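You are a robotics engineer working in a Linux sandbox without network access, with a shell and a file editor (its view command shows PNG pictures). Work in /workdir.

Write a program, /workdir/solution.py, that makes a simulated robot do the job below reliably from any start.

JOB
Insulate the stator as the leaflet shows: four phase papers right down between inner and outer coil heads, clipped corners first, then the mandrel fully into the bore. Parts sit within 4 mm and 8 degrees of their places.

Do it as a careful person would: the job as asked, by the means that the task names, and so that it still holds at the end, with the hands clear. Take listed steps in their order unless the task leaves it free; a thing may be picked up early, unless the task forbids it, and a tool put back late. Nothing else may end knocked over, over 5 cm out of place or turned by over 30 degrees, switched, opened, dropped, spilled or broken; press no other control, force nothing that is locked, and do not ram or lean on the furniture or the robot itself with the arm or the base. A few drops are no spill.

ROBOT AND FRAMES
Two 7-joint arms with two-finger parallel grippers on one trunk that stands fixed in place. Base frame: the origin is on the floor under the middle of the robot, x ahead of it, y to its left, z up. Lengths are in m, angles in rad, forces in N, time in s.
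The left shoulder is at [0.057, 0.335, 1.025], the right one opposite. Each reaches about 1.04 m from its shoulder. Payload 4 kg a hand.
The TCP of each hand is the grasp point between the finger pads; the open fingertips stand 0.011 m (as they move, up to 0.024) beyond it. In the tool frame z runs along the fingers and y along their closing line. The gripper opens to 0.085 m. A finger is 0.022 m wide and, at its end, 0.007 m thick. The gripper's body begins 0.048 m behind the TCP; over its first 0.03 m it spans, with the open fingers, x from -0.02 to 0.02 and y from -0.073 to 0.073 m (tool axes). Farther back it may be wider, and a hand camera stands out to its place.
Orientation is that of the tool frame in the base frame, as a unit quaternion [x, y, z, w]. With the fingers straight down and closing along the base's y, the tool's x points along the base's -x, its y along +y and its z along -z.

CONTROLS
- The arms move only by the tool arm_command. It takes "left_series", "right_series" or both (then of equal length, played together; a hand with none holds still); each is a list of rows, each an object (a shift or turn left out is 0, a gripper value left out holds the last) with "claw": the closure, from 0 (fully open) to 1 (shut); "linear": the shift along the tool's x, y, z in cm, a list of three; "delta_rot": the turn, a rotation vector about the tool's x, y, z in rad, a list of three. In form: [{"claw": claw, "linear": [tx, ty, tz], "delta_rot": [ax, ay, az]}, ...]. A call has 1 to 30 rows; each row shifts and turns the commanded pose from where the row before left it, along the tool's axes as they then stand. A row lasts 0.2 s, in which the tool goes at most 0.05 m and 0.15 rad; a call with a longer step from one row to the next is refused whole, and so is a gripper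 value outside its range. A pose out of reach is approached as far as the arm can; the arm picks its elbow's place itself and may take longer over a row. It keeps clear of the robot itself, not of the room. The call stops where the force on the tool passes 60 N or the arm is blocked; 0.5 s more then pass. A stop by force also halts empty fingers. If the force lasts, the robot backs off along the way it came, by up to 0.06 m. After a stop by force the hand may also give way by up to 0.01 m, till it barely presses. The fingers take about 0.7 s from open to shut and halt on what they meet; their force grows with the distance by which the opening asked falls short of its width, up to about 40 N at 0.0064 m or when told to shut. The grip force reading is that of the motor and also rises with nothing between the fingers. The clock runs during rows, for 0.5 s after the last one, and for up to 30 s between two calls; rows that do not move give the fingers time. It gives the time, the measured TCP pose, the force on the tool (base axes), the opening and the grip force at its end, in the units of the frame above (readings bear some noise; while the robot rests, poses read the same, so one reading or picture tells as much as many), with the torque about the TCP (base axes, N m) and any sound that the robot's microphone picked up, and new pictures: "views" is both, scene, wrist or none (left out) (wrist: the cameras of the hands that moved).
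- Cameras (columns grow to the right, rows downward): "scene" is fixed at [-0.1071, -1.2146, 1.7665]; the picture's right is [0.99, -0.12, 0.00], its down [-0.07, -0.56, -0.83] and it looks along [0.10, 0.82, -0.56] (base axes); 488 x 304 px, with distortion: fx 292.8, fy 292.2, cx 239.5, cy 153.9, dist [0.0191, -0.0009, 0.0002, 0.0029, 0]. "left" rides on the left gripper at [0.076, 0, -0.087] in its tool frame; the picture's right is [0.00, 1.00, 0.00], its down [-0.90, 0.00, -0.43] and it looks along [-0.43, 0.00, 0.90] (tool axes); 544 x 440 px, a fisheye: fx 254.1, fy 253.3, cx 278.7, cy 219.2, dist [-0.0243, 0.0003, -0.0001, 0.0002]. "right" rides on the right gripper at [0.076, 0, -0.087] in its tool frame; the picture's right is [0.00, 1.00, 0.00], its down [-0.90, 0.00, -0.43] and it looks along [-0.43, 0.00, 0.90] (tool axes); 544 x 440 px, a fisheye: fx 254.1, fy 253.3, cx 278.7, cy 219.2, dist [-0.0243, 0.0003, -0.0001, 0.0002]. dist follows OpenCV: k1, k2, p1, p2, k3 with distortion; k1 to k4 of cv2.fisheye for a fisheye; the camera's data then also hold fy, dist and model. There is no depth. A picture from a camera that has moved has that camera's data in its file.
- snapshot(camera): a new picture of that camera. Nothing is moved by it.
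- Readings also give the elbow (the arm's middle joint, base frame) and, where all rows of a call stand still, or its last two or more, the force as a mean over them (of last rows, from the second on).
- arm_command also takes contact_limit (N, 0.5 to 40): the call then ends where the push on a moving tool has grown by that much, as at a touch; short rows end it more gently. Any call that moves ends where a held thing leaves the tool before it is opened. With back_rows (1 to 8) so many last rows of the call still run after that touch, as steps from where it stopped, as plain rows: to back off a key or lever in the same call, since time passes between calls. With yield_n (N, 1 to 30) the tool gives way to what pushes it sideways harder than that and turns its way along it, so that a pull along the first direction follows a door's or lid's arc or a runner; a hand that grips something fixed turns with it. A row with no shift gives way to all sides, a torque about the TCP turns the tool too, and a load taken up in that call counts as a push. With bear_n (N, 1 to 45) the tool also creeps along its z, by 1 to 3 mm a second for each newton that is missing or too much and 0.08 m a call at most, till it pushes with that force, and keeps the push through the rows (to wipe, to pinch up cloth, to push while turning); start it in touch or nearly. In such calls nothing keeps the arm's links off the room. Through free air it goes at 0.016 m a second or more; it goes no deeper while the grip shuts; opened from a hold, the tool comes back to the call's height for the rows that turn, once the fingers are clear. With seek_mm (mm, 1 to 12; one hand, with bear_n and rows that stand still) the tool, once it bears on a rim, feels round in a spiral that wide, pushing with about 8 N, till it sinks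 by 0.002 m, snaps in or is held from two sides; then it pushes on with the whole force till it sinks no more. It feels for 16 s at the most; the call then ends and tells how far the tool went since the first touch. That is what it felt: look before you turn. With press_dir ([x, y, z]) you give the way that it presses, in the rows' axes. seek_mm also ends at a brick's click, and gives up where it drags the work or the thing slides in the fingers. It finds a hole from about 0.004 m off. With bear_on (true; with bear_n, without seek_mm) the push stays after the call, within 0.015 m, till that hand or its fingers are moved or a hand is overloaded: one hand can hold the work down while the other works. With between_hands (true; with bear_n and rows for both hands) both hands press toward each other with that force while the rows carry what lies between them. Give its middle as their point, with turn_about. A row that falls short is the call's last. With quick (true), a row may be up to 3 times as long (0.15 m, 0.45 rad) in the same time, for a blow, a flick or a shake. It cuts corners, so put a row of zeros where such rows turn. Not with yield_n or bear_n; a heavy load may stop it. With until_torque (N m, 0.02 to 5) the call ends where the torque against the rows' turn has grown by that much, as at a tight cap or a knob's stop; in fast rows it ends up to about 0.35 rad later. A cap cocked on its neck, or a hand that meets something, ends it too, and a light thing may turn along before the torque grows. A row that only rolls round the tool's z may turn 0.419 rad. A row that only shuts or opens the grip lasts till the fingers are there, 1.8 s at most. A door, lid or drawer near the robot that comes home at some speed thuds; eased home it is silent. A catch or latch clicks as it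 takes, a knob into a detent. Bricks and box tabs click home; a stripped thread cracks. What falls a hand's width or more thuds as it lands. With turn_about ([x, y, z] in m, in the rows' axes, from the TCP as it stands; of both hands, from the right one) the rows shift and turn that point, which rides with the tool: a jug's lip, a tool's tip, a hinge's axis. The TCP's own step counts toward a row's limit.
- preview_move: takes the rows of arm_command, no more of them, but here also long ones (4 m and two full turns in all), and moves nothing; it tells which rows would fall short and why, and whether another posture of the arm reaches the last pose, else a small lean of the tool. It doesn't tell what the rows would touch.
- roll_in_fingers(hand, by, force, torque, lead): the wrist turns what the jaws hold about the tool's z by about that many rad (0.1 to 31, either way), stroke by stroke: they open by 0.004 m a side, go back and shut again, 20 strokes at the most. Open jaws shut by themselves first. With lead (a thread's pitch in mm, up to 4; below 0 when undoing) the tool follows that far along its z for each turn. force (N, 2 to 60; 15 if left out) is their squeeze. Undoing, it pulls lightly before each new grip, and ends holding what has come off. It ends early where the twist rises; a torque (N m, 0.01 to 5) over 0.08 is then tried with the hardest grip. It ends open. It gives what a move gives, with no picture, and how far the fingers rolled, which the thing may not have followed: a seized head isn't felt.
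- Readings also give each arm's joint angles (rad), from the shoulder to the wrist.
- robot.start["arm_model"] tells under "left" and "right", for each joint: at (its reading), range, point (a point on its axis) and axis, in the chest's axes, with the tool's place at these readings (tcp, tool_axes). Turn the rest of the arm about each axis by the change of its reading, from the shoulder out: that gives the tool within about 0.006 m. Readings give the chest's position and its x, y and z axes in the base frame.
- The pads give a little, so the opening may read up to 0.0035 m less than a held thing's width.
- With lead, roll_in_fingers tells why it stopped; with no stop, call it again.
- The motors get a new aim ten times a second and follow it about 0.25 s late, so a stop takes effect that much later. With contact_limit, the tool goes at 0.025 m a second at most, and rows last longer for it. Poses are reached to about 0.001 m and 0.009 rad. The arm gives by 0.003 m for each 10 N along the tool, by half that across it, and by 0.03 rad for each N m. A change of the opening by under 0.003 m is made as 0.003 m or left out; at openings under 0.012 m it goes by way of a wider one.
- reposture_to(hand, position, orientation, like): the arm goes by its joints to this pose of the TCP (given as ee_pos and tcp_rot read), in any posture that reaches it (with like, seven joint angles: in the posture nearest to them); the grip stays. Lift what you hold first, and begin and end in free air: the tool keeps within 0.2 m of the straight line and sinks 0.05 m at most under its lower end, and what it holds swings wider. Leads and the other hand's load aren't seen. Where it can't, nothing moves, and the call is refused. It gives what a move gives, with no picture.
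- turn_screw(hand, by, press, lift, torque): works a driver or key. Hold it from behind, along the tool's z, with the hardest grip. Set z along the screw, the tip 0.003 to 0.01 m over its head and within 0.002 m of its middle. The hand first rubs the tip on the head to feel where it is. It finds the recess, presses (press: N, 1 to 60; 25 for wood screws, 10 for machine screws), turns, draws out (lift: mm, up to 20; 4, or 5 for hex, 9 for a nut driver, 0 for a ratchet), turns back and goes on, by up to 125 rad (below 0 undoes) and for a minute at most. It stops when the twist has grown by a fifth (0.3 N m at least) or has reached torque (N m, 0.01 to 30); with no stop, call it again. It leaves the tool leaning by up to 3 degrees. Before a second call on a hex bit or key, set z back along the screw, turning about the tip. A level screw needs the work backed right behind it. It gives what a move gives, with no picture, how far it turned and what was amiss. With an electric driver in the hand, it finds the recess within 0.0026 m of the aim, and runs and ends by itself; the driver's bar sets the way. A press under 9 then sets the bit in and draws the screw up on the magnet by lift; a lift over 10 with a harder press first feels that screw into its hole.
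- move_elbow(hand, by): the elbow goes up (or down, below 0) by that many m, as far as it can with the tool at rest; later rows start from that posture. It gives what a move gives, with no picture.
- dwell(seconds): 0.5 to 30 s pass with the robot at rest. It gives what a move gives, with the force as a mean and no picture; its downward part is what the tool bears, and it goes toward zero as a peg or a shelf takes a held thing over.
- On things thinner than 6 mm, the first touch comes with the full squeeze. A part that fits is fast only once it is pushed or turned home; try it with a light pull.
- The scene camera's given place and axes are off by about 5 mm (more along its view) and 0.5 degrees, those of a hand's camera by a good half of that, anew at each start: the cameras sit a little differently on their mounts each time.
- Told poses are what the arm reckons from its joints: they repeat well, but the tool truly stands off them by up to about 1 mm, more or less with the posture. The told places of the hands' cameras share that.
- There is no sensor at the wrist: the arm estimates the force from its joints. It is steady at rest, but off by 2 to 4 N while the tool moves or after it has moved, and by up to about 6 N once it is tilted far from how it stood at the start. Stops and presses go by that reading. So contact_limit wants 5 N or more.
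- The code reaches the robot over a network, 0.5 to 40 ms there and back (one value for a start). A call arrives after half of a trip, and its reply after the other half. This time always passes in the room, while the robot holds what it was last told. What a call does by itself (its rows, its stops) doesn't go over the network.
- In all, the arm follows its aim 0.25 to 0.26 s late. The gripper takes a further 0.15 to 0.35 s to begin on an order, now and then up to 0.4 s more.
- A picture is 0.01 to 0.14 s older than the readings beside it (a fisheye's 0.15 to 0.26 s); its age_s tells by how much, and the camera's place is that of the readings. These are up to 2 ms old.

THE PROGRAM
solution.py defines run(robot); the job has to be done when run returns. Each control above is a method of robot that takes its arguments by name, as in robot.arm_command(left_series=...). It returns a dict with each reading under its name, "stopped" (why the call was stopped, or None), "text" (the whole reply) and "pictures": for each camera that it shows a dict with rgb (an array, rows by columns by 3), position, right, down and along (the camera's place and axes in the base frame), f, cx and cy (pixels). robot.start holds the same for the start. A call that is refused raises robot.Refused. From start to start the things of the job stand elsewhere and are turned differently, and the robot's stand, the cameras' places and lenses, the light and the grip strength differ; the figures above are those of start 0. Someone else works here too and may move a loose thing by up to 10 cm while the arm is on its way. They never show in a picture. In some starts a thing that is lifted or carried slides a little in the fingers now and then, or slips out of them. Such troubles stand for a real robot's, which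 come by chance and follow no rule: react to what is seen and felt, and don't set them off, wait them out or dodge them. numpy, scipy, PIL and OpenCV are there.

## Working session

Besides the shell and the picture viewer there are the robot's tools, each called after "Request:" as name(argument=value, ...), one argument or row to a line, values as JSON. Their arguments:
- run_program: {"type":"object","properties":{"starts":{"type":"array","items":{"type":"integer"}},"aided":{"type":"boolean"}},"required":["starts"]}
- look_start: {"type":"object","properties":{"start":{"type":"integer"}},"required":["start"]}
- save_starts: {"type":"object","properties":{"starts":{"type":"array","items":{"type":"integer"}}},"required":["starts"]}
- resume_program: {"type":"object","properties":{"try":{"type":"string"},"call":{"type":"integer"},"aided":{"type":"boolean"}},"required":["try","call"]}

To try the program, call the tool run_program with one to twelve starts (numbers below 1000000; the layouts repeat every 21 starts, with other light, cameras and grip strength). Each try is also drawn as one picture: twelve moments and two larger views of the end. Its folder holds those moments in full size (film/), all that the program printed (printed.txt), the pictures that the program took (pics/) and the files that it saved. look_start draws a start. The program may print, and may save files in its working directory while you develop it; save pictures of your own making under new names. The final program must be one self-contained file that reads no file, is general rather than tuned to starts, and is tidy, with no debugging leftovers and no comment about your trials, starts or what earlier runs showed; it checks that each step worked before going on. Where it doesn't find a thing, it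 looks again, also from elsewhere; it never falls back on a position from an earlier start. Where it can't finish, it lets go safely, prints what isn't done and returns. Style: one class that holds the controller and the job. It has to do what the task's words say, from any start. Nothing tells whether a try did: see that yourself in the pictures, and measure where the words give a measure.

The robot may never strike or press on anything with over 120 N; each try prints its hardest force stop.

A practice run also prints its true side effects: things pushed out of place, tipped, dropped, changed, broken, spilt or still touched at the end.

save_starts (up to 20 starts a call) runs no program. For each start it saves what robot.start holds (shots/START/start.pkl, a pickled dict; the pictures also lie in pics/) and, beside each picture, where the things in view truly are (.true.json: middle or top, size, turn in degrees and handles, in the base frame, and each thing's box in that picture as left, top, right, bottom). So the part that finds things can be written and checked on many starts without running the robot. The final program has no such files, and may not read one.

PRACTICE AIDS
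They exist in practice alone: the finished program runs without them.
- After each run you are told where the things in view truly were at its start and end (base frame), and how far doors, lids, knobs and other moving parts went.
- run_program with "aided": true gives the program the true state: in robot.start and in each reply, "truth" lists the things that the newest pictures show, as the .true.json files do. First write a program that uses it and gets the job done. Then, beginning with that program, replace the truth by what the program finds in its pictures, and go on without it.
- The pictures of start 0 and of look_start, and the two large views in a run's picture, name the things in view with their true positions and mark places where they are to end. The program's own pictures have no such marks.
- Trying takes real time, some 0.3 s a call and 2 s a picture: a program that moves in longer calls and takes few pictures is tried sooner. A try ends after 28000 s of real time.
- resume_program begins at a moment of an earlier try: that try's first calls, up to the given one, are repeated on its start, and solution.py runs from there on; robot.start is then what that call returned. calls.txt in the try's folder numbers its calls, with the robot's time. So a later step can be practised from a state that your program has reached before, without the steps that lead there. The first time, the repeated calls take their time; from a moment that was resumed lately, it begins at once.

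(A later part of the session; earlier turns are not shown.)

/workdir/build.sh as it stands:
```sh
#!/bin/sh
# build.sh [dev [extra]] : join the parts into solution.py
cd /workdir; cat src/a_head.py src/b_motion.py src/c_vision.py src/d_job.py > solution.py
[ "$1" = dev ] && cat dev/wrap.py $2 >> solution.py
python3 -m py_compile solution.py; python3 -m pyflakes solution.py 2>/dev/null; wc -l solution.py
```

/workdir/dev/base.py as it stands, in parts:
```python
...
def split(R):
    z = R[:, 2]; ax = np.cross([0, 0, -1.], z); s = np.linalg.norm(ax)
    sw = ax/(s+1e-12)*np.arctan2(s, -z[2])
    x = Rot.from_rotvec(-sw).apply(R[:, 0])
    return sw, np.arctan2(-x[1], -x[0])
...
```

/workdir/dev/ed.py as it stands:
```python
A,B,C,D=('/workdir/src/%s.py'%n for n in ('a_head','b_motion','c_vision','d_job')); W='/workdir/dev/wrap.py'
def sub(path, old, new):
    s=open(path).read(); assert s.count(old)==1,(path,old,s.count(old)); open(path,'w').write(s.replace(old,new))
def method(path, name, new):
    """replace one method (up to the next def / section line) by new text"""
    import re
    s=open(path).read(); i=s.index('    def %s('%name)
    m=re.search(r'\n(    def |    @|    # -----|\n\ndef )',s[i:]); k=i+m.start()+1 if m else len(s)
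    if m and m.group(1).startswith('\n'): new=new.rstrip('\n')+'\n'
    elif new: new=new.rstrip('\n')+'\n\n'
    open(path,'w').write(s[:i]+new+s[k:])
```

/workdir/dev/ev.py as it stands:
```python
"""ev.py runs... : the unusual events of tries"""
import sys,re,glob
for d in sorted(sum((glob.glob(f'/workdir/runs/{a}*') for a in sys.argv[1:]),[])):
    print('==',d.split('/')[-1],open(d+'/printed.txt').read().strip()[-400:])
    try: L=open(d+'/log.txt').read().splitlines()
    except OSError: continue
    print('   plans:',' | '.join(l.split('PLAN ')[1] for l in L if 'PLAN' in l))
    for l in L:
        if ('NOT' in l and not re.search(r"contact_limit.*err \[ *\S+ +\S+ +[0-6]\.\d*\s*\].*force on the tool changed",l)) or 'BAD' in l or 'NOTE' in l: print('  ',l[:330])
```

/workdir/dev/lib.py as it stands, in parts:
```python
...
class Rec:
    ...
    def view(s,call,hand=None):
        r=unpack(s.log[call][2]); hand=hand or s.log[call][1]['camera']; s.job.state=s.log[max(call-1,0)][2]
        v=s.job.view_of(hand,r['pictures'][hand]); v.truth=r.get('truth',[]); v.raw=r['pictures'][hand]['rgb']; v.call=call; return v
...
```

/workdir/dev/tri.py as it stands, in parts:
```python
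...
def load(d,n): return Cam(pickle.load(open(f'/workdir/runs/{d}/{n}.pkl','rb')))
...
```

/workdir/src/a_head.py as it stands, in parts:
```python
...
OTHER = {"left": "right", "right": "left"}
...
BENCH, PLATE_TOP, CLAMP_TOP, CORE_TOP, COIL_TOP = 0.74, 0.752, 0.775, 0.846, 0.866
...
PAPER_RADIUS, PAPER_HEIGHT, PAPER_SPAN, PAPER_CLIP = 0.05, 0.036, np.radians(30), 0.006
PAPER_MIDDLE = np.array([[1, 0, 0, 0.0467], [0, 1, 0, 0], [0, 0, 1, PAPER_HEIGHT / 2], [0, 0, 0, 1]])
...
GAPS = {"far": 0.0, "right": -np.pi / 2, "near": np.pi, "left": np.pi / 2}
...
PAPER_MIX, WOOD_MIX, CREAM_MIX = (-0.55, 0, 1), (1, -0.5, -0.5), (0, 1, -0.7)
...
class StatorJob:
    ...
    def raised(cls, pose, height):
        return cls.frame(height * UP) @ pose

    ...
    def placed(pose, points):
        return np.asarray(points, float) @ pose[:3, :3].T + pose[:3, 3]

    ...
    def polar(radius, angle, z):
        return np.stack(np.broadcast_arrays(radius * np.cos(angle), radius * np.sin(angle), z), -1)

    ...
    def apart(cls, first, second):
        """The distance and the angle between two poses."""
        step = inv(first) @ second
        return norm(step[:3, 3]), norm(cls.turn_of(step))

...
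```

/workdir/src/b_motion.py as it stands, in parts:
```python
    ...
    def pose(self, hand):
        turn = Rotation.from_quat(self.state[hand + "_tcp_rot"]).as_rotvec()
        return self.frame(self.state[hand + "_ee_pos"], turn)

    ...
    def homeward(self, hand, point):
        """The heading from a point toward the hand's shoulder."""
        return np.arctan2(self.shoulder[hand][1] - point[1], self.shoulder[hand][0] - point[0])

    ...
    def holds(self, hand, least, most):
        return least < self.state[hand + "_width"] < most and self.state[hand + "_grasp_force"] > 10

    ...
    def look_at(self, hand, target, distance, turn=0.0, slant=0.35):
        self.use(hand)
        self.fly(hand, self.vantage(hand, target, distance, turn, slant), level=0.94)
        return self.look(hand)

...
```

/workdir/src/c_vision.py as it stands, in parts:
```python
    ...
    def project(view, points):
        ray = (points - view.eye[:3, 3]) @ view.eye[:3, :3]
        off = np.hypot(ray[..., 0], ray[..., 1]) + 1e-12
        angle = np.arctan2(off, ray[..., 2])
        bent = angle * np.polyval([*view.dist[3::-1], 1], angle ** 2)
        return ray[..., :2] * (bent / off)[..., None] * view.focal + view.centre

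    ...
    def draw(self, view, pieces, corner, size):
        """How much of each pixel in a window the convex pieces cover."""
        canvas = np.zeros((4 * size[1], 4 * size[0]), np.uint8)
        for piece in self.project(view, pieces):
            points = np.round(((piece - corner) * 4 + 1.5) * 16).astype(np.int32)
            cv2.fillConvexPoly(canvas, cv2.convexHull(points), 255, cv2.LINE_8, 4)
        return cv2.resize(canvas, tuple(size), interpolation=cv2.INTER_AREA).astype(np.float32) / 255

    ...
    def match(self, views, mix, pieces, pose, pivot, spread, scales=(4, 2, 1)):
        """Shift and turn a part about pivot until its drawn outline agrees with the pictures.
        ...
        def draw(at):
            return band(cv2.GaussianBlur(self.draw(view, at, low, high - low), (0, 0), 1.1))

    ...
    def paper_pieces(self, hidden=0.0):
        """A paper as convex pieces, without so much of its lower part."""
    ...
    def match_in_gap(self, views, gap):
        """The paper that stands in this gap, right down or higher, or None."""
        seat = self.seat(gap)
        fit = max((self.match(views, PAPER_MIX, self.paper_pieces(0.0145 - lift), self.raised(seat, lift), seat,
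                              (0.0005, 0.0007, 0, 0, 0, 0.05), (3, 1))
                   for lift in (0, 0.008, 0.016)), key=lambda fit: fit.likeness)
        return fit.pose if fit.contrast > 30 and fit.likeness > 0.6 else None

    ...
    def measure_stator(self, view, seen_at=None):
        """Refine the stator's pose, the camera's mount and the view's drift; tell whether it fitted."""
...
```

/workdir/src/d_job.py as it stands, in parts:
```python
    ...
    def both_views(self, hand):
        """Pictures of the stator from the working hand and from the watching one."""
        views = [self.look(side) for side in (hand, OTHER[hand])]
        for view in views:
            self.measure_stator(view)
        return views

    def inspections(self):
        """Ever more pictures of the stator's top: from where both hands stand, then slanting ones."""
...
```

```bash
cd /workdir && python3 dev/ev.py 028 | cut -c1-200; cat runs/027_start100/pics/103_right.json | head -50 | tr -d '\n ' ; python3 - <<'E'
import cv2,numpy as np
names=['085_left','087_right','094_right','103_right','107_right','110_right','114_right','118_right','128_right']
ims=[]
for n in names:
    im=cv2.imread(f'runs/027_start100/pics/{n}.png'); cv2.putText(im,n,(4,14),0,0.5,(0,255,255),1); ims.append(im[:400,30:530])
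cv2.imwrite('pics/a.png',np.vstack([np.hstack(ims[i:i+3]) for i in (0,3,6)]))
E
```

```text
== 028_start100 ERR [1.6, 0.3, 1.1, 1.1] 1.1 todo [] time 296.6 calls 169
   plans: far left 3 lean 45 at 20 | right right 0 lean 15 at -5 | near right 0 lean 15 at 5 | left right 0 lean 15 at 15 | mandrel right lean 15 | mandrel right lean 15
   136  243.8 play right 19  NOT [ 0.72  -0.12   0.983] err [  -3.3 -240.4  -39.9] 0.355 [0.5, -0.6, -1.8] 0.0224 [0.67 1.2  0.04] [-0.1  0.7 -0.1  1.2  0.   1.   0. ] stopped in row 4 (right hand): t
   146  258.7 NOTE inspect failed bore
   162  285.2 play right 20 {'contact_limit': 14} NOT [ 0.72 -0.12  0.9 ] err [ 0.4 -0.1  6.8] 0.005 [-1.3, 0.9, 2.4] 0.0417 [0.64 0.99 0.05] [ 0.3  0.8 -0.1  1.   0.1  1.   0. ] 
{"position":[0.6813,-0.1686,1.0661],"right":[0.7961,-0.6052,-0.003],"down":[-0.6051,-0.7961,0.0109],"along":[-0.009,-0.0069,-0.9999],"f":254.1,"cx":278.7,"cy":219.2,"fy":253.3,"dist":[-0.0243,0.0003,-0.0001,0.0002],"model":"fisheye","age_s":0.214}
```

View /workdir/pics/a.png

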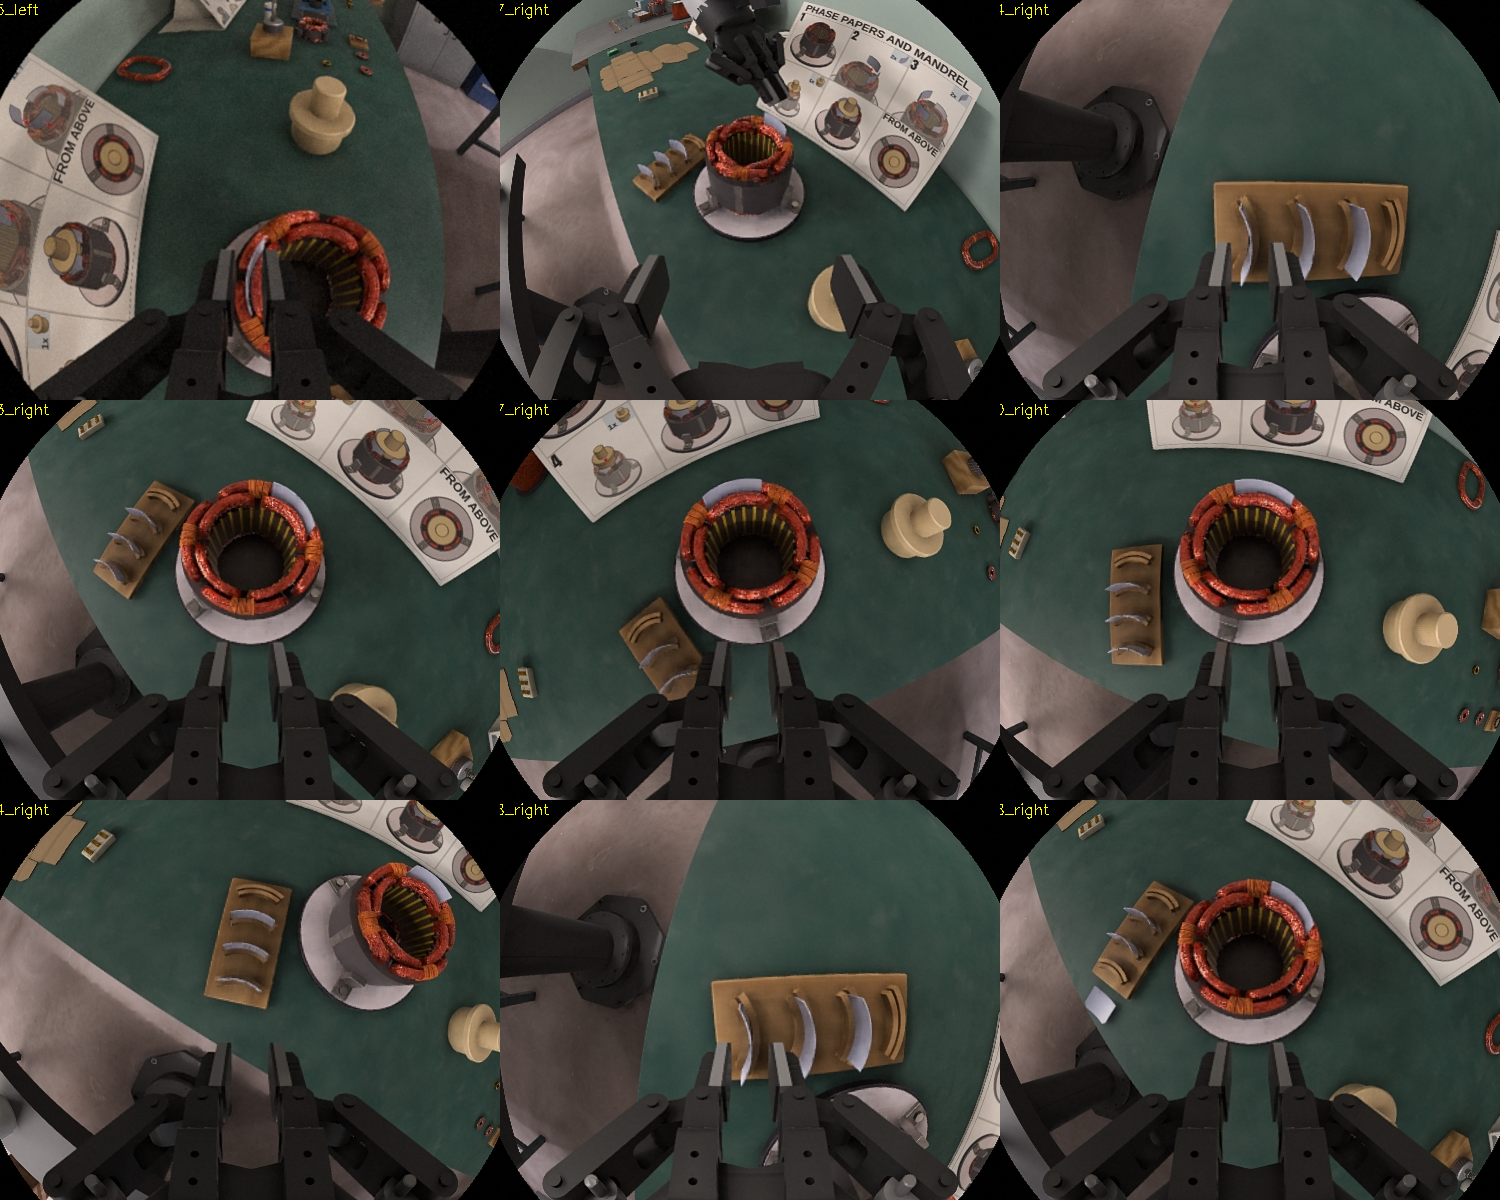

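```bash
cd /workdir && cat > dev/t16.py <<'E'
exec(open('/workdir/dev/lib.py').read())
import os
from multiprocessing import Pool
def one(d):
    try: R=Rec(d)
    except Exception as e: return []
    s=R.job; out=[]
    seated={}
    for c in R.shots[3:]:
        v=R.view(c); top=np.r_[s.belief[:2],COIL_TOP]; px=s.project(v,top[None])[0]
        if norm(v.eye[:3,3]-top)>0.45 or norm(px-v.centre)>150: continue
        if s.holds(v.hand,0.0004,0.06) or s.holds(OTHER[v.hand],0.0004,0.06): continue
        P=[np.array(t['centre']) for t in v.truth if 'curved' in t['name']]
        if any('mandrel' in t['name'] and t['centre'][2]>0.85 for t in v.truth): continue
        b,f=s.belief.copy(),s.firmness.copy(); s.firmness=np.diag(np.r_[[0.001]*3,np.tile([0.0005]*3+[0.002]*3,2)]**-2.0); s.measure_stator(v); s.belief=b
        for gap in GAPS:
            seat=s.seat(gap); mid=s.placed(seat,(0.0467,0,0.018)); e=min([norm(p-mid) for p in P]+[1])
            if 0.004<e<0.03: continue
            ray=v.eye[:3,3]-s.placed(seat,(0.05,0,0.028)); facing=ray@seat[:3,0]/norm(ray)
            fit=max((s.match([v],PAPER_MIX,s.paper_pieces(0.0145-l),s.raised(seat,l),seat,(0.0005,0.0007,0,0,0,0.05),(3,1)) for l in (0,0.008,0.016)),key=lambda f:f.likeness)
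            cover=s.draw(v,s.placed(fit.pose,s.paper_pieces(0.021-(fit.pose[2,3]-CORE_TOP))),(0,0),v.clear.shape[::-1]); inner=(cv2.erode(cover,np.ones((3,3)))>0.9)&(v.clear>0)
            col=np.median(v.rgb[inner],0) if inner.any() else np.zeros(3)
            out.append((d.split('/')[-1],c,gap,e<0.004,facing,fit.likeness,fit.contrast,s.apart(fit.pose@PAPER_MIDDLE,seat@PAPER_MIDDLE)[0],inner.sum(),col,norm(ray),np.mean((v.rgb[inner][:,2]>v.rgb[inner][:,0]*0.98)&(v.rgb[inner][:,2]>60)) if inner.any() else 0))
    return out
if __name__=='__main__':
    D=sorted(glob.glob('/workdir/runs/02[1268]_*'))+sorted(glob.glob('/workdir/runs/020_*'))
    with Pool(2) as p: res=sum(p.map(one,D),[])
    pickle.dump(res,open('/workdir/dev/gap.pkl','wb')); print(len(res))
E
time python3 dev/t16.py; python3 - <<'E'
import pickle,numpy as np
res=pickle.load(open('/workdir/dev/gap.pkl','rb'))
for lo,hi in ((0,.05),(.05,.1),(.1,.15),(.15,.2),(.2,.3),(.3,.5),(.5,1)):
    for pos in (True,False):
        r=[x for x in res if lo<=abs(x[4])<hi and x[3]==pos]
        if not r: continue
        L=np.array([x[5] for x in r]);C=np.array([x[6] for x in r]);S=np.array([x[11] for x in r]);N=np.array([x[8] for x in r])
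        print(lo,hi,pos,len(r),'like',np.percentile(L,[0,5,50,95,100]).round(2),'pass',np.sum((L>.6)&(C>30)),'share',np.percentile(S,[0,5,50,95,100]).round(2),'n',np.percentile(N,[5,50]).round())
E
```

```text
742
0 0.05 True 53 like [0.8  0.89 0.93 0.96 0.97] pass 53 share [0.  0.  0.1 1.  1. ] n [0. 6.]
0 0.05 False 40 like [0.03 0.21 0.57 0.71 0.78] pass 6 share [0.   0.   0.   0.   0.11] n [0. 0.]
0.05 0.1 True 60 like [0.55 0.84 0.92 0.96 0.96] pass 59 share [0.   0.   0.83 1.   1.  ] n [ 0. 18.]
0.05 0.1 False 52 like [-0.13  0.33  0.52  0.68  0.72] pass 7 share [0. 0. 0. 0. 0.] n [0. 0.]
0.1 0.15 True 29 like [0.77 0.8  0.89 0.92 0.92] pass 29 share [0.   0.01 0.79 1.   1.  ] n [18. 62.]
0.1 0.15 False 20 like [-0.15 -0.13  0.36  0.56  0.61] pass 0 share [0. 0. 0. 0. 0.] n [27. 46.]
0.15 0.2 True 23 like [0.75 0.83 0.91 0.95 0.95] pass 23 share [0.01 0.48 1.   1.   1.  ] n [ 65. 104.]
0.15 0.2 False 19 like [-0.12 -0.04  0.31  0.57  0.6 ] pass 0 share [0. 0. 0. 0. 0.] n [ 74. 105.]
0.2 0.3 True 58 like [0.61 0.72 0.89 0.94 0.95] pass 58 share [0.25 0.62 1.   1.   1.  ] n [104. 148.]
0.2 0.3 False 66 like [-0.11  0.01  0.15  0.43  0.56] pass 0 share [0.   0.   0.   0.17 0.26] n [ 86. 484.]
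0.3 0.5 True 149 like [0.   0.75 0.91 0.94 0.95] pass 142 share [0.   0.67 1.   1.   1.  ] n [ 65. 274.]
0.3 0.5 False 60 like [-0.11  0.    0.16  0.33  0.49] pass 0 share [0.   0.   0.   0.53 0.64] n [245. 628.]
0.5 1 True 74 like [-0.03  0.65  0.91  0.94  0.94] pass 70 share [0.   0.59 1.   1.   1.  ] n [131. 374.]
0.5 1 False 39 like [-0.05 -0.    0.12  0.3   0.39] pass 0 share [0.   0.   0.07 0.72 0.78] n [147. 396.]
real	0m27.541s
user	0m48.954s
sys	0m1.470s
```

```bash
cd /workdir && cat > dev/e7.py <<'E'
exec(open('/workdir/dev/ed.py').read())
method(C,'match_in_gap','''    def match_in_gap(self, views, gap):
        """The paper that stands in this gap, right down or higher, or None. Only views of its face count."""
        seat = self.seat(gap)
        rays = [self.placed(inv(seat), view.eye[:3, 3]) - (PAPER_RADIUS, 0, PAPER_HEIGHT) for view in views]
        views = [view for view, ray in zip(views, rays) if abs(ray[0]) > 0.2 * norm(ray)]
        fit = max((self.match(views, PAPER_MIX, self.paper_pieces(0.0145 - lift), self.raised(seat, lift), seat,
                              (0.0005, 0.0007, 0, 0, 0, 0.05), (3, 1))
                   for lift in (0, 0.008, 0.016)), key=lambda fit: fit.likeness)
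        return fit.pose if fit.contrast > 30 and fit.likeness > 0.65 else None
''')
method(D,'inspections','''    def inspections(self):
        """Ever more pictures of the stator's top: from where both hands stand, then slanting ones."""
        if not self.parked:
            yield self.both_views(self.active)
        views = []
        for turn in (0.0, 0.9, -0.9):
            aside = self.polar(0.06, self.homeward(self.active, self.belief) + turn, 0)
            views.append(self.look_at(self.active, np.r_[self.belief[:2], COIL_TOP] + aside, 0.21, turn, 0.5))
            self.measure_stator(views[-1])
            yield views
''')
E
python3 dev/e7.py && echo "SEED, COUNT = 1, 3" > dev/x_par.py; ./build.sh dev "dev/x_par.py dev/x_stray.py"
```

```text
1374 solution.py
```

Request:
run_program(
  starts=[0,1,2,3],
  aided=true,
)

```text
start 0: the program ran to its end; ended at 406 s after 216 calls; force stops 0; side effects: none; picture: runs/029_start0/film.png
truly, at the start (base frame, m): curved phase paper middle [0.528, 0.207, 0.77], turned -24.0 degrees; curved phase paper middle [0.565, 0.191, 0.77], turned -24.0 degrees; curved phase paper middle [0.601, 0.174, 0.77], turned -24.0 degrees; curved phase paper middle [0.638, 0.158, 0.77], turned -24.0 degrees; short stepped mandrel middle [0.641, -0.29, 0.793], turned 126.0 degrees; phase paper holder middle [0.582, 0.183, 0.752], turned -24.0 degrees
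truly, at the end (base frame, m): curved phase paper middle [0.67, -0.067, 0.864], turned -90.0 degrees; curved phase paper middle [0.622, -0.022, 0.864], turned -178.0 degrees; curved phase paper middle [0.669, 0.027, 0.864], turned 92.0 degrees; curved phase paper middle [0.717, -0.021, 0.864], turned 1.0 degrees; short stepped mandrel middle [0.641, -0.29, 0.793], turned 126.0 degrees; phase paper holder middle [0.582, 0.183, 0.752], turned -24.0 degrees; ball bearing middle [0.56, -0.49, 0.744], turned -90.0 degrees; ball bearing middle [0.56, -0.56, 0.744], turned -90.0 degrees; preload washer middle [0.56, -0.64, 0.759], turned -90.0 degrees; brass spacer middle [0.65, -0.48, 0.744], turned -90.0 degrees
truly, parts that move: brown spares mailer right front ear turns from 90 (shut) to 0 (open) degrees: -0 at the start, -0 to -0 on the way, -0 at the end; brown spares mailer right inner wall turns from 90 (shut) to 0 (open) degrees: 0 at the start, 0 to 0 on the way, 0 at the end; brown spares mailer right wall top turns from 90 (shut) to 0 (open) degrees: 0 at the start, 0 to 0 on the way, 0 at the end; brown spares mailer right outer wall turns from 90 (shut) to 0 (open) degrees: -0 at the start, -0 to -0 on the way, -0 at the end; brown spares mailer right back ear turns from 90 (shut) to 0 (open) degrees: 0 at the start, 0 to 0 on the way, 0 at the end
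['ok 174s 0.3', 'FAIL no paper was found']

start 1: the program ran to its end; ended at 825 s after 398 calls; force stops 0; side effects: none; picture: runs/029_start1/film.png
truly, at the start (base frame, m): curved phase paper middle [0.606, 0.071, 0.77], turned -9.0 degrees; curved phase paper middle [0.646, 0.065, 0.77], turned -9.0 degrees; curved phase paper middle [0.686, 0.059, 0.77], turned -9.0 degrees; curved phase paper middle [0.725, 0.053, 0.77], turned -9.0 degrees; short stepped mandrel middle [0.746, -0.27, 0.793], turned -70.0 degrees; cream terminal board middle [0.61, 0.33, 0.751], turned -10.0 degrees
truly, at the end (base frame, m): curved phase paper middle [0.624, -0.124, 0.864], turned -175.0 degrees; curved phase paper middle [0.67, -0.167, 0.864], turned -90.0 degrees; curved phase paper middle [0.669, -0.073, 0.864], turned 90.0 degrees; curved phase paper middle [0.717, -0.121, 0.864], turned 0.0 degrees; short stepped mandrel middle [0.746, -0.27, 0.793], turned -70.0 degrees; phase paper holder middle [0.671, 0.045, 0.752], turned -9.0 degrees; leaflet middle [0.952, -0.062, 0.873], turned -92.0 degrees; ball bearing middle [0.56, -0.59, 0.744], turned -90.0 degrees; cage rotor middle [0.77, -0.61, 0.822], turned -90.0 degrees; ball bearing middle [0.56, -0.66, 0.744], turned -90.0 degrees; rotor holder middle [0.77, -0.61, 0.765], turned -90.0 degrees
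truly, parts that move: brown spares mailer right front ear turns from 90 (shut) to 0 (open) degrees: -0 at the start, -0 to -0 on the way, -0 at the end; brown spares mailer right inner wall turns from 90 (shut) to 0 (open) degrees: 0 at the start, 0 to 0 on the way, 0 at the end; brown spares mailer right wall top turns from 90 (shut) to 0 (open) degrees: 0 at the start, 0 to 0 on the way, 0 at the end; brown spares mailer right outer wall turns from 90 (shut) to 0 (open) degrees: -0 at the start, -0 to -0 on the way, -0 at the end; brown spares mailer front wall turns from 90 (shut) to 0 (open) degrees: 0 at the start, 0 to 0 on the way, 0 at the end; brown spares mailer right back ear turns from 90 (shut) to 0 (open) degrees: 0 at the start, 0 to 0 on the way, 0 at the end; brown spares mailer right lid wing turns from 90 (shut) to 0 (open) degrees: 0 at the start, 0 to 0 on the way, 0 at the end
['ok 238s 0.4', 'ok 172s 0.4', 'ok 149s 1.3']

start 2: the program ran to its end; ended at 1679 s after 920 calls; force stops 0; side effects: none; picture: runs/029_start2/film.png
truly, at the start (base frame, m): curved phase paper middle [0.496, 0.19, 0.77], turned -12.0 degrees; curved phase paper middle [0.536, 0.182, 0.77], turned -12.0 degrees; curved phase paper middle [0.575, 0.173, 0.77], turned -12.0 degrees; curved phase paper middle [0.614, 0.165, 0.77], turned -12.0 degrees; short stepped mandrel middle [0.712, -0.226, 0.793], turned -76.0 degrees; phase paper holder middle [0.553, 0.178, 0.752], turned -12.0 degrees
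truly, at the end (base frame, m): curved phase paper middle [0.519, 0.064, 0.753], turned 73.0 degrees; curved phase paper middle [0.667, -0.071, 0.864], turned 1.0 degrees; curved phase paper middle [0.621, -0.117, 0.864], turned -89.0 degrees; curved phase paper middle [0.573, -0.075, 0.864], turned -174.0 degrees; short stepped mandrel middle [0.712, -0.226, 0.793], turned -76.0 degrees; phase paper holder middle [0.526, 0.109, 0.752], turned -15.0 degrees; cream terminal board middle [0.56, 0.38, 0.751], turned -10.0 degrees; ball bearing middle [0.51, -0.54, 0.744], turned -90.0 degrees; brown spares mailer right inner wall middle [0.55, 0.498, 0.741], turned to 0.0 degrees (shut 90.0, open 0.0); ball bearing middle [0.51, -0.61, 0.744], turned -90.0 degrees; leaflet middle [0.894, -0.124, 0.873], turned -89.0 degrees; brass spacer middle [0.6, -0.53, 0.744], turned -90.0 degrees; brown spares mailer right wall top middle [0.55, 0.53, 0.741], turned to 0.0 degrees (shut 90.0, open 0.0)
truly, parts that move: brown spares mailer right front ear turns from 90 (shut) to 0 (open) degrees: -0 at the start, -0 to -0 on the way, -0 at the end; brown spares mailer right inner wall turns from 90 (shut) to 0 (open) degrees: 0 at the start, 0 to 0 on the way, 0 at the end; brown spares mailer right wall top turns from 90 (shut) to 0 (open) degrees: 0 at the start, 0 to 0 on the way, 0 at the end; brown spares mailer right outer wall turns from 90 (shut) to 0 (open) degrees: -0 at the start, -0 to -0 on the way, -0 at the end; brown spares mailer right back ear turns from 90 (shut) to 0 (open) degrees: 0 at the start, 0 to 0 on the way, 0 at the end; brown spares mailer right lid wing turns from 90 (shut) to 0 (open) degrees: 0 at the start, 0 to 0 on the way, 0 at the end
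['ok 126s 2.0', 'ok 159s 1.0', 'FAIL no paper could be put into the left gap']

start 3: the program ran to its end; ended at 593 s after 320 calls; force stops 0; side effects: none; picture: runs/029_start3/film.png
truly, at the start (base frame, m): curved phase paper middle [0.624, 0.16, 0.77], turned 29.0 degrees; curved phase paper middle [0.659, 0.18, 0.77], turned 29.0 degrees; curved phase paper middle [0.694, 0.199, 0.77], turned 29.0 degrees; curved phase paper middle [0.728, 0.219, 0.77], turned 29.0 degrees; short stepped mandrel middle [0.543, -0.249, 0.793], turned -105.0 degrees; cream terminal board middle [0.61, 0.38, 0.751], turned -10.0 degrees; phase paper holder middle [0.675, 0.189, 0.752], turned 29.0 degrees; brown spares mailer right inner wall middle [0.6, 0.498, 0.741], turned to 0.0 degrees (shut 90.0, open 0.0); brown spares mailer right wall top middle [0.6, 0.53, 0.741], turned to 0.0 degrees (shut 90.0, open 0.0); brown spares mailer right front ear middle [0.516, 0.57, 0.741], turned to -0.0 degrees (shut 90.0, open 0.0); brown spares mailer right outer wall middle [0.6, 0.562, 0.741], turned to -0.0 degrees (shut 90.0, open 0.0)
truly, at the end (base frame, m): curved phase paper middle [0.669, -0.117, 0.864], turned -91.0 degrees; curved phase paper middle [0.623, -0.069, 0.864], turned 179.0 degrees; curved phase paper middle [0.669, -0.022, 0.864], turned 91.0 degrees; curved phase paper middle [0.717, -0.072, 0.864], turned -1.0 degrees; short stepped mandrel middle [0.543, -0.249, 0.793], turned -105.0 degrees; phase paper holder middle [0.67, 0.187, 0.752], turned 28.0 degrees; leaflet middle [0.946, -0.12, 0.873], turned -99.0 degrees; ball bearing middle [0.56, -0.54, 0.744], turned -90.0 degrees; brass spacer middle [0.65,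 -0.53, 0.744], turned -90.0 degrees; cage rotor middle [0.77, -0.56, 0.822], turned -90.0 degrees; ball bearing middle [0.56, -0.61, 0.744], turned -90.0 degrees; rotor holder middle [0.77, -0.56, 0.765], turned -90.0 degrees; cream terminal board middle [0.61, 0.38, 0.751], turned -10.0 degrees
truly, parts that move: brown spares mailer right inner wall turns from 90 (shut) to 0 (open) degrees: 0 at the start, 0 to 0 on the way, 0 at the end; brown spares mailer right wall top turns from 90 (shut) to 0 (open) degrees: 0 at the start, 0 to 0 on the way, 0 at the end; brown spares mailer right front ear turns from 90 (shut) to 0 (open) degrees: -0 at the start, -0 to -0 on the way, -0 at the end; brown spares mailer right outer wall turns from 90 (shut) to 0 (open) degrees: -0 at the start, -0 to -0 on the way, -0 at the end; brown spares mailer right back ear turns from 90 (shut) to 0 (open) degrees: 0 at the start, 0 to 0 on the way, 0 at the end; brown spares mailer right lid wing turns from 90 (shut) to 0 (open) degrees: 0 at the start, 0 to 0 on the way, 0 at the end; brown spares mailer front wall turns from 90 (shut) to 0 (open) degrees: 0 at the start, 0 to 0 on the way, 0 at the end
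['ok 128s 0.7', 'ok 91s 3.0', 'ok 149s 1.7']
```

```bash
cd /workdir && python3 dev/ev.py 029_start0 029_start1 029_start3 | grep -v plans | sed -E "s/\[[^]]*\] \[[^]]*\] (stopped|$)/\1/; s/ +/ /g" | cut -c1-190
```

```text
== 029_start0 ['ok 174s 0.3', 'FAIL no paper was found']
 105 192.6 NOTE ---- DROP 0 [0.6122 0.1191]
 122 224.8 NOTE inspect failed left
 141 256.7 NOTE stray [0.5819 0.0605 0.7448] up [-1. -0.01 0.01] yaw 133
 141 256.7 NOTE scoop 4.2 left tip [45. 22. 26.] dir [ 0.3 -0.7 -0.6] serve 0 z [ 0.8 -0.1 -0.6] push [11. 10. 5.]
 151 284.6 play left 4 NOT [0.551 0.063 0.794] err [-0.6 0.5 0.7] 0.003 [-2.8, -0.2, -0.3] 0.0 stopped in row 4 (left hand): the held thing left the tool; the commanded pose is now the measu
 161 305.7 NOTE stray [0.5849 0.0686 0.7447] up [-1. -0.03 0.01] yaw 121
 161 305.7 NOTE scoop 6.4 left tip [45. 22. 26.] dir [ 0.3 -0.7 -0.6] serve 0 z [ 0.8 -0.2 -0.5] push [12. 7. 7.]
 177 353.6 NOTE grip off [5. 3. 2.] lean 57 tip 11.3
 192 368.5 NOTE ok 174s 0.3
 202 385.6 play left 5 NOT [0.664 0.03 0.934] err [ 0.7 -0.5 -2. ] 0.004 [-1.7, -0.2, 0.3] 0.0 stopped in row 5 (left hand): the held thing left the tool; the commanded pose is now the measu
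 203 388.3 NOTE ---- DROP 1 [0.4976 0.2058]
== 029_start1 ['ok 238s 0.4', 'ok 172s 0.4', 'ok 149s 1.3']
 119 220.6 NOTE ---- DROP 0 [0.6328 0.0113]
 139 258.0 NOTE stray [ 0.6885 -0.0151 0.7522] up [-0.87 -0.09 0.48] yaw -80
 139 258.0 NOTE scoop 14.0 right tip [ 48. -15. 34.] dir [0.4 0.9 0. ] serve 100 z [ 0.6 -0.3 -0.7] push [13. 6. 4.]
 150 289.9 NOTE laid [array([ 0.4995, -0.0492, 0.74 ])]
 157 303.7 NOTE stray [ 0.4977 -0.0449 0.7447] up [-1. 0.04 0.01] yaw -153
 157 303.7 NOTE scoop 4.8 left tip [45. 22. 26.] dir [ 0.3 -0.7 -0.6] serve 0 z [ 0.4 0.7 -0.7] push [-7. 14. 7.]
 180 368.2 NOTE laid [array([ 0.4996, -0.119 , 0.74 ])]
 189 383.5 NOTE inspect failed left
 198 406.1 NOTE stray [ 0.4979 -0.1149 0.7448] up [-1. -0.01 -0.03] yaw 38
 198 406.1 NOTE scoop 4.1 left tip [45. 22. 26.] dir [ 0.3 -0.7 -0.6] serve 0 z [-0.3 -0.8 -0.6] push [ 11. -13. 6.]
 229 460.6 NOTE ok 238s 0.4
 239 480.8 NOTE ---- DROP 1 [0.7155 0.0408]
 258 511.0 NOTE stray [0.7017 0.0213 0.7563] up [ 0.89 0.44 -0.11] yaw 160
 258 511.0 NOTE scoop 9.6 left tip [45. 22. 26.] dir [ 0.3 -0.7 -0.6] serve 0 z [ 0.6 -0.5 -0.6] push [ -9. -18. 21.]
 263 530.2 play left 9 {'contact_limit': 8} NOT [0.687 0.054 0.78 ] err [-9.8 9.1 10.5] 0.003 [0.2, -0.3, 2.2] 0.0196 stopped in row 6 (left hand): the force on the tool changed by as much a
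 275 557.3 NOTE stray [0.7066 0.0182 0.756 ] up [ 0.89 0.44 -0.1 ] yaw 163
 275 557.3 NOTE scoop 8.3 left tip [45. 22. 26.] dir [ 0.3 -0.7 -0.6] serve 2 z [ 0.5 -0.6 -0.5] push [ -7. -16. 16.]
 291 593.3 NOTE stray [0.7121 0.0012 0.7563] up [ 0.88 0.47 -0.08] yaw 151
 291 593.3 NOTE scoop 4.3 left tip [45. 22. 26.] dir [ 0.3 -0.7 -0.6] serve 0 z [ 0.4 -0.8 -0.5] push [ -8. -11. 17.]
 307 639.7 NOTE grip off [5. 0. 3.] lean 49 tip 15.9
 322 654.9 NOTE ok 172s 0.4
 332 673.9 NOTE ---- DROP 2 [ 0.6934 -0.0327]
 351 704.1 NOTE stray [0.6742 0.0037 0.7608] up [-0.93 -0.14 -0.35] yaw -152
 351 704.1 NOTE scoop 12.1 left tip [ 48. -15. 8.] dir [0.4 0.9 0. ] serve 100 z [ 0.6 -0.6 -0.6] push [ 0. -7. 2.]
 355 719.3 play left 9 {'contact_limit': 8} NOT [0.662 0.034 0.786] err [-4.1 4.1 7.1] 0.006 [2.4, 0.4, 2.6] 0.0196 stopped in row 8 (left hand): the force on the tool changed by as much as 
 361 736.6 NOTE laid [array([ 0.5001, -0.0489, 0.74 ])]
 369 757.1 NOTE stray [ 0.4941 -0.0475 0.7439] up [-1. -0. -0.01] yaw 140
 369 757.1 NOTE scoop 3.1 left tip [45. 22. 26.] dir [ 0.3 -0.7 -0.6] serve 0 z [ 0.8 -0. -0.6] push [10. 12. 4.]
 398 824.6 NOTE ok 149s 1.3
== 029_start3 ['ok 128s 0.7', 'ok 91s 3.0', 'ok 149s 1.7']
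 104 187.7 NOTE ---- DROP 0 [0.6866 0.0473]
 123 218.8 NOTE stray [0.7219 0.0861 0.7438] up [-1. -0.01 0.01] yaw 121
 123 218.8 NOTE scoop 5.1 left tip [45. 22. 26.] dir [ 0.3 -0.7 -0.6] serve 2 z [ 0.8 -0.3 -0.6] push [14. 8. 4.]
 156 284.2 NOTE inspect failed left
 180 317.2 NOTE ok 128s 0.7
 191 337.2 NOTE ---- DROP 1 [0.6557 0.1532]
 210 368.9 NOTE stray [0.7181 0.09 0.7443] up [-1. -0. 0.01] yaw 128
 210 368.9 NOTE scoop 4.9 left tip [45. 22. 26.] dir [ 0.3 -0.7 -0.6] serve 2 z [ 0.8 -0.2 -0.6] push [12. 9. 4.]
 242 429.8 NOTE ok 91s 3.0
 251 442.6 NOTE ---- DROP 2 [0.6252 0.1353]
 271 475.7 NOTE stray [0.5567 0.152 0.7438] up [-1. 0. 0.01] yaw -39
 271 475.7 NOTE scoop 14.4 left tip [ 48. -15. 34.] dir [0.4 0.9 0. ] serve 100 z [ 0.4 0.5 -0.8] push [10. 12. 4.]
 282 512.3 NOTE laid [array([ 0.4995, -0.0703, 0.74 ])]
 290 535.0 NOTE stray [ 0.5021 -0.0642 0.7438] up [-1. 0.03 -0. ] yaw 168
 290 535.0 NOTE scoop 2.7 left tip [45. 22. 26.] dir [ 0.3 -0.7 -0.6] serve 0 z [ 0.7 0.4 -0.5] push [ 3. 14. 3.]
 306 578.8 NOTE grip off [-2. -0. -2.] lean 53 tip 16.0
 320 593.1 NOTE ok 149s 1.7
```

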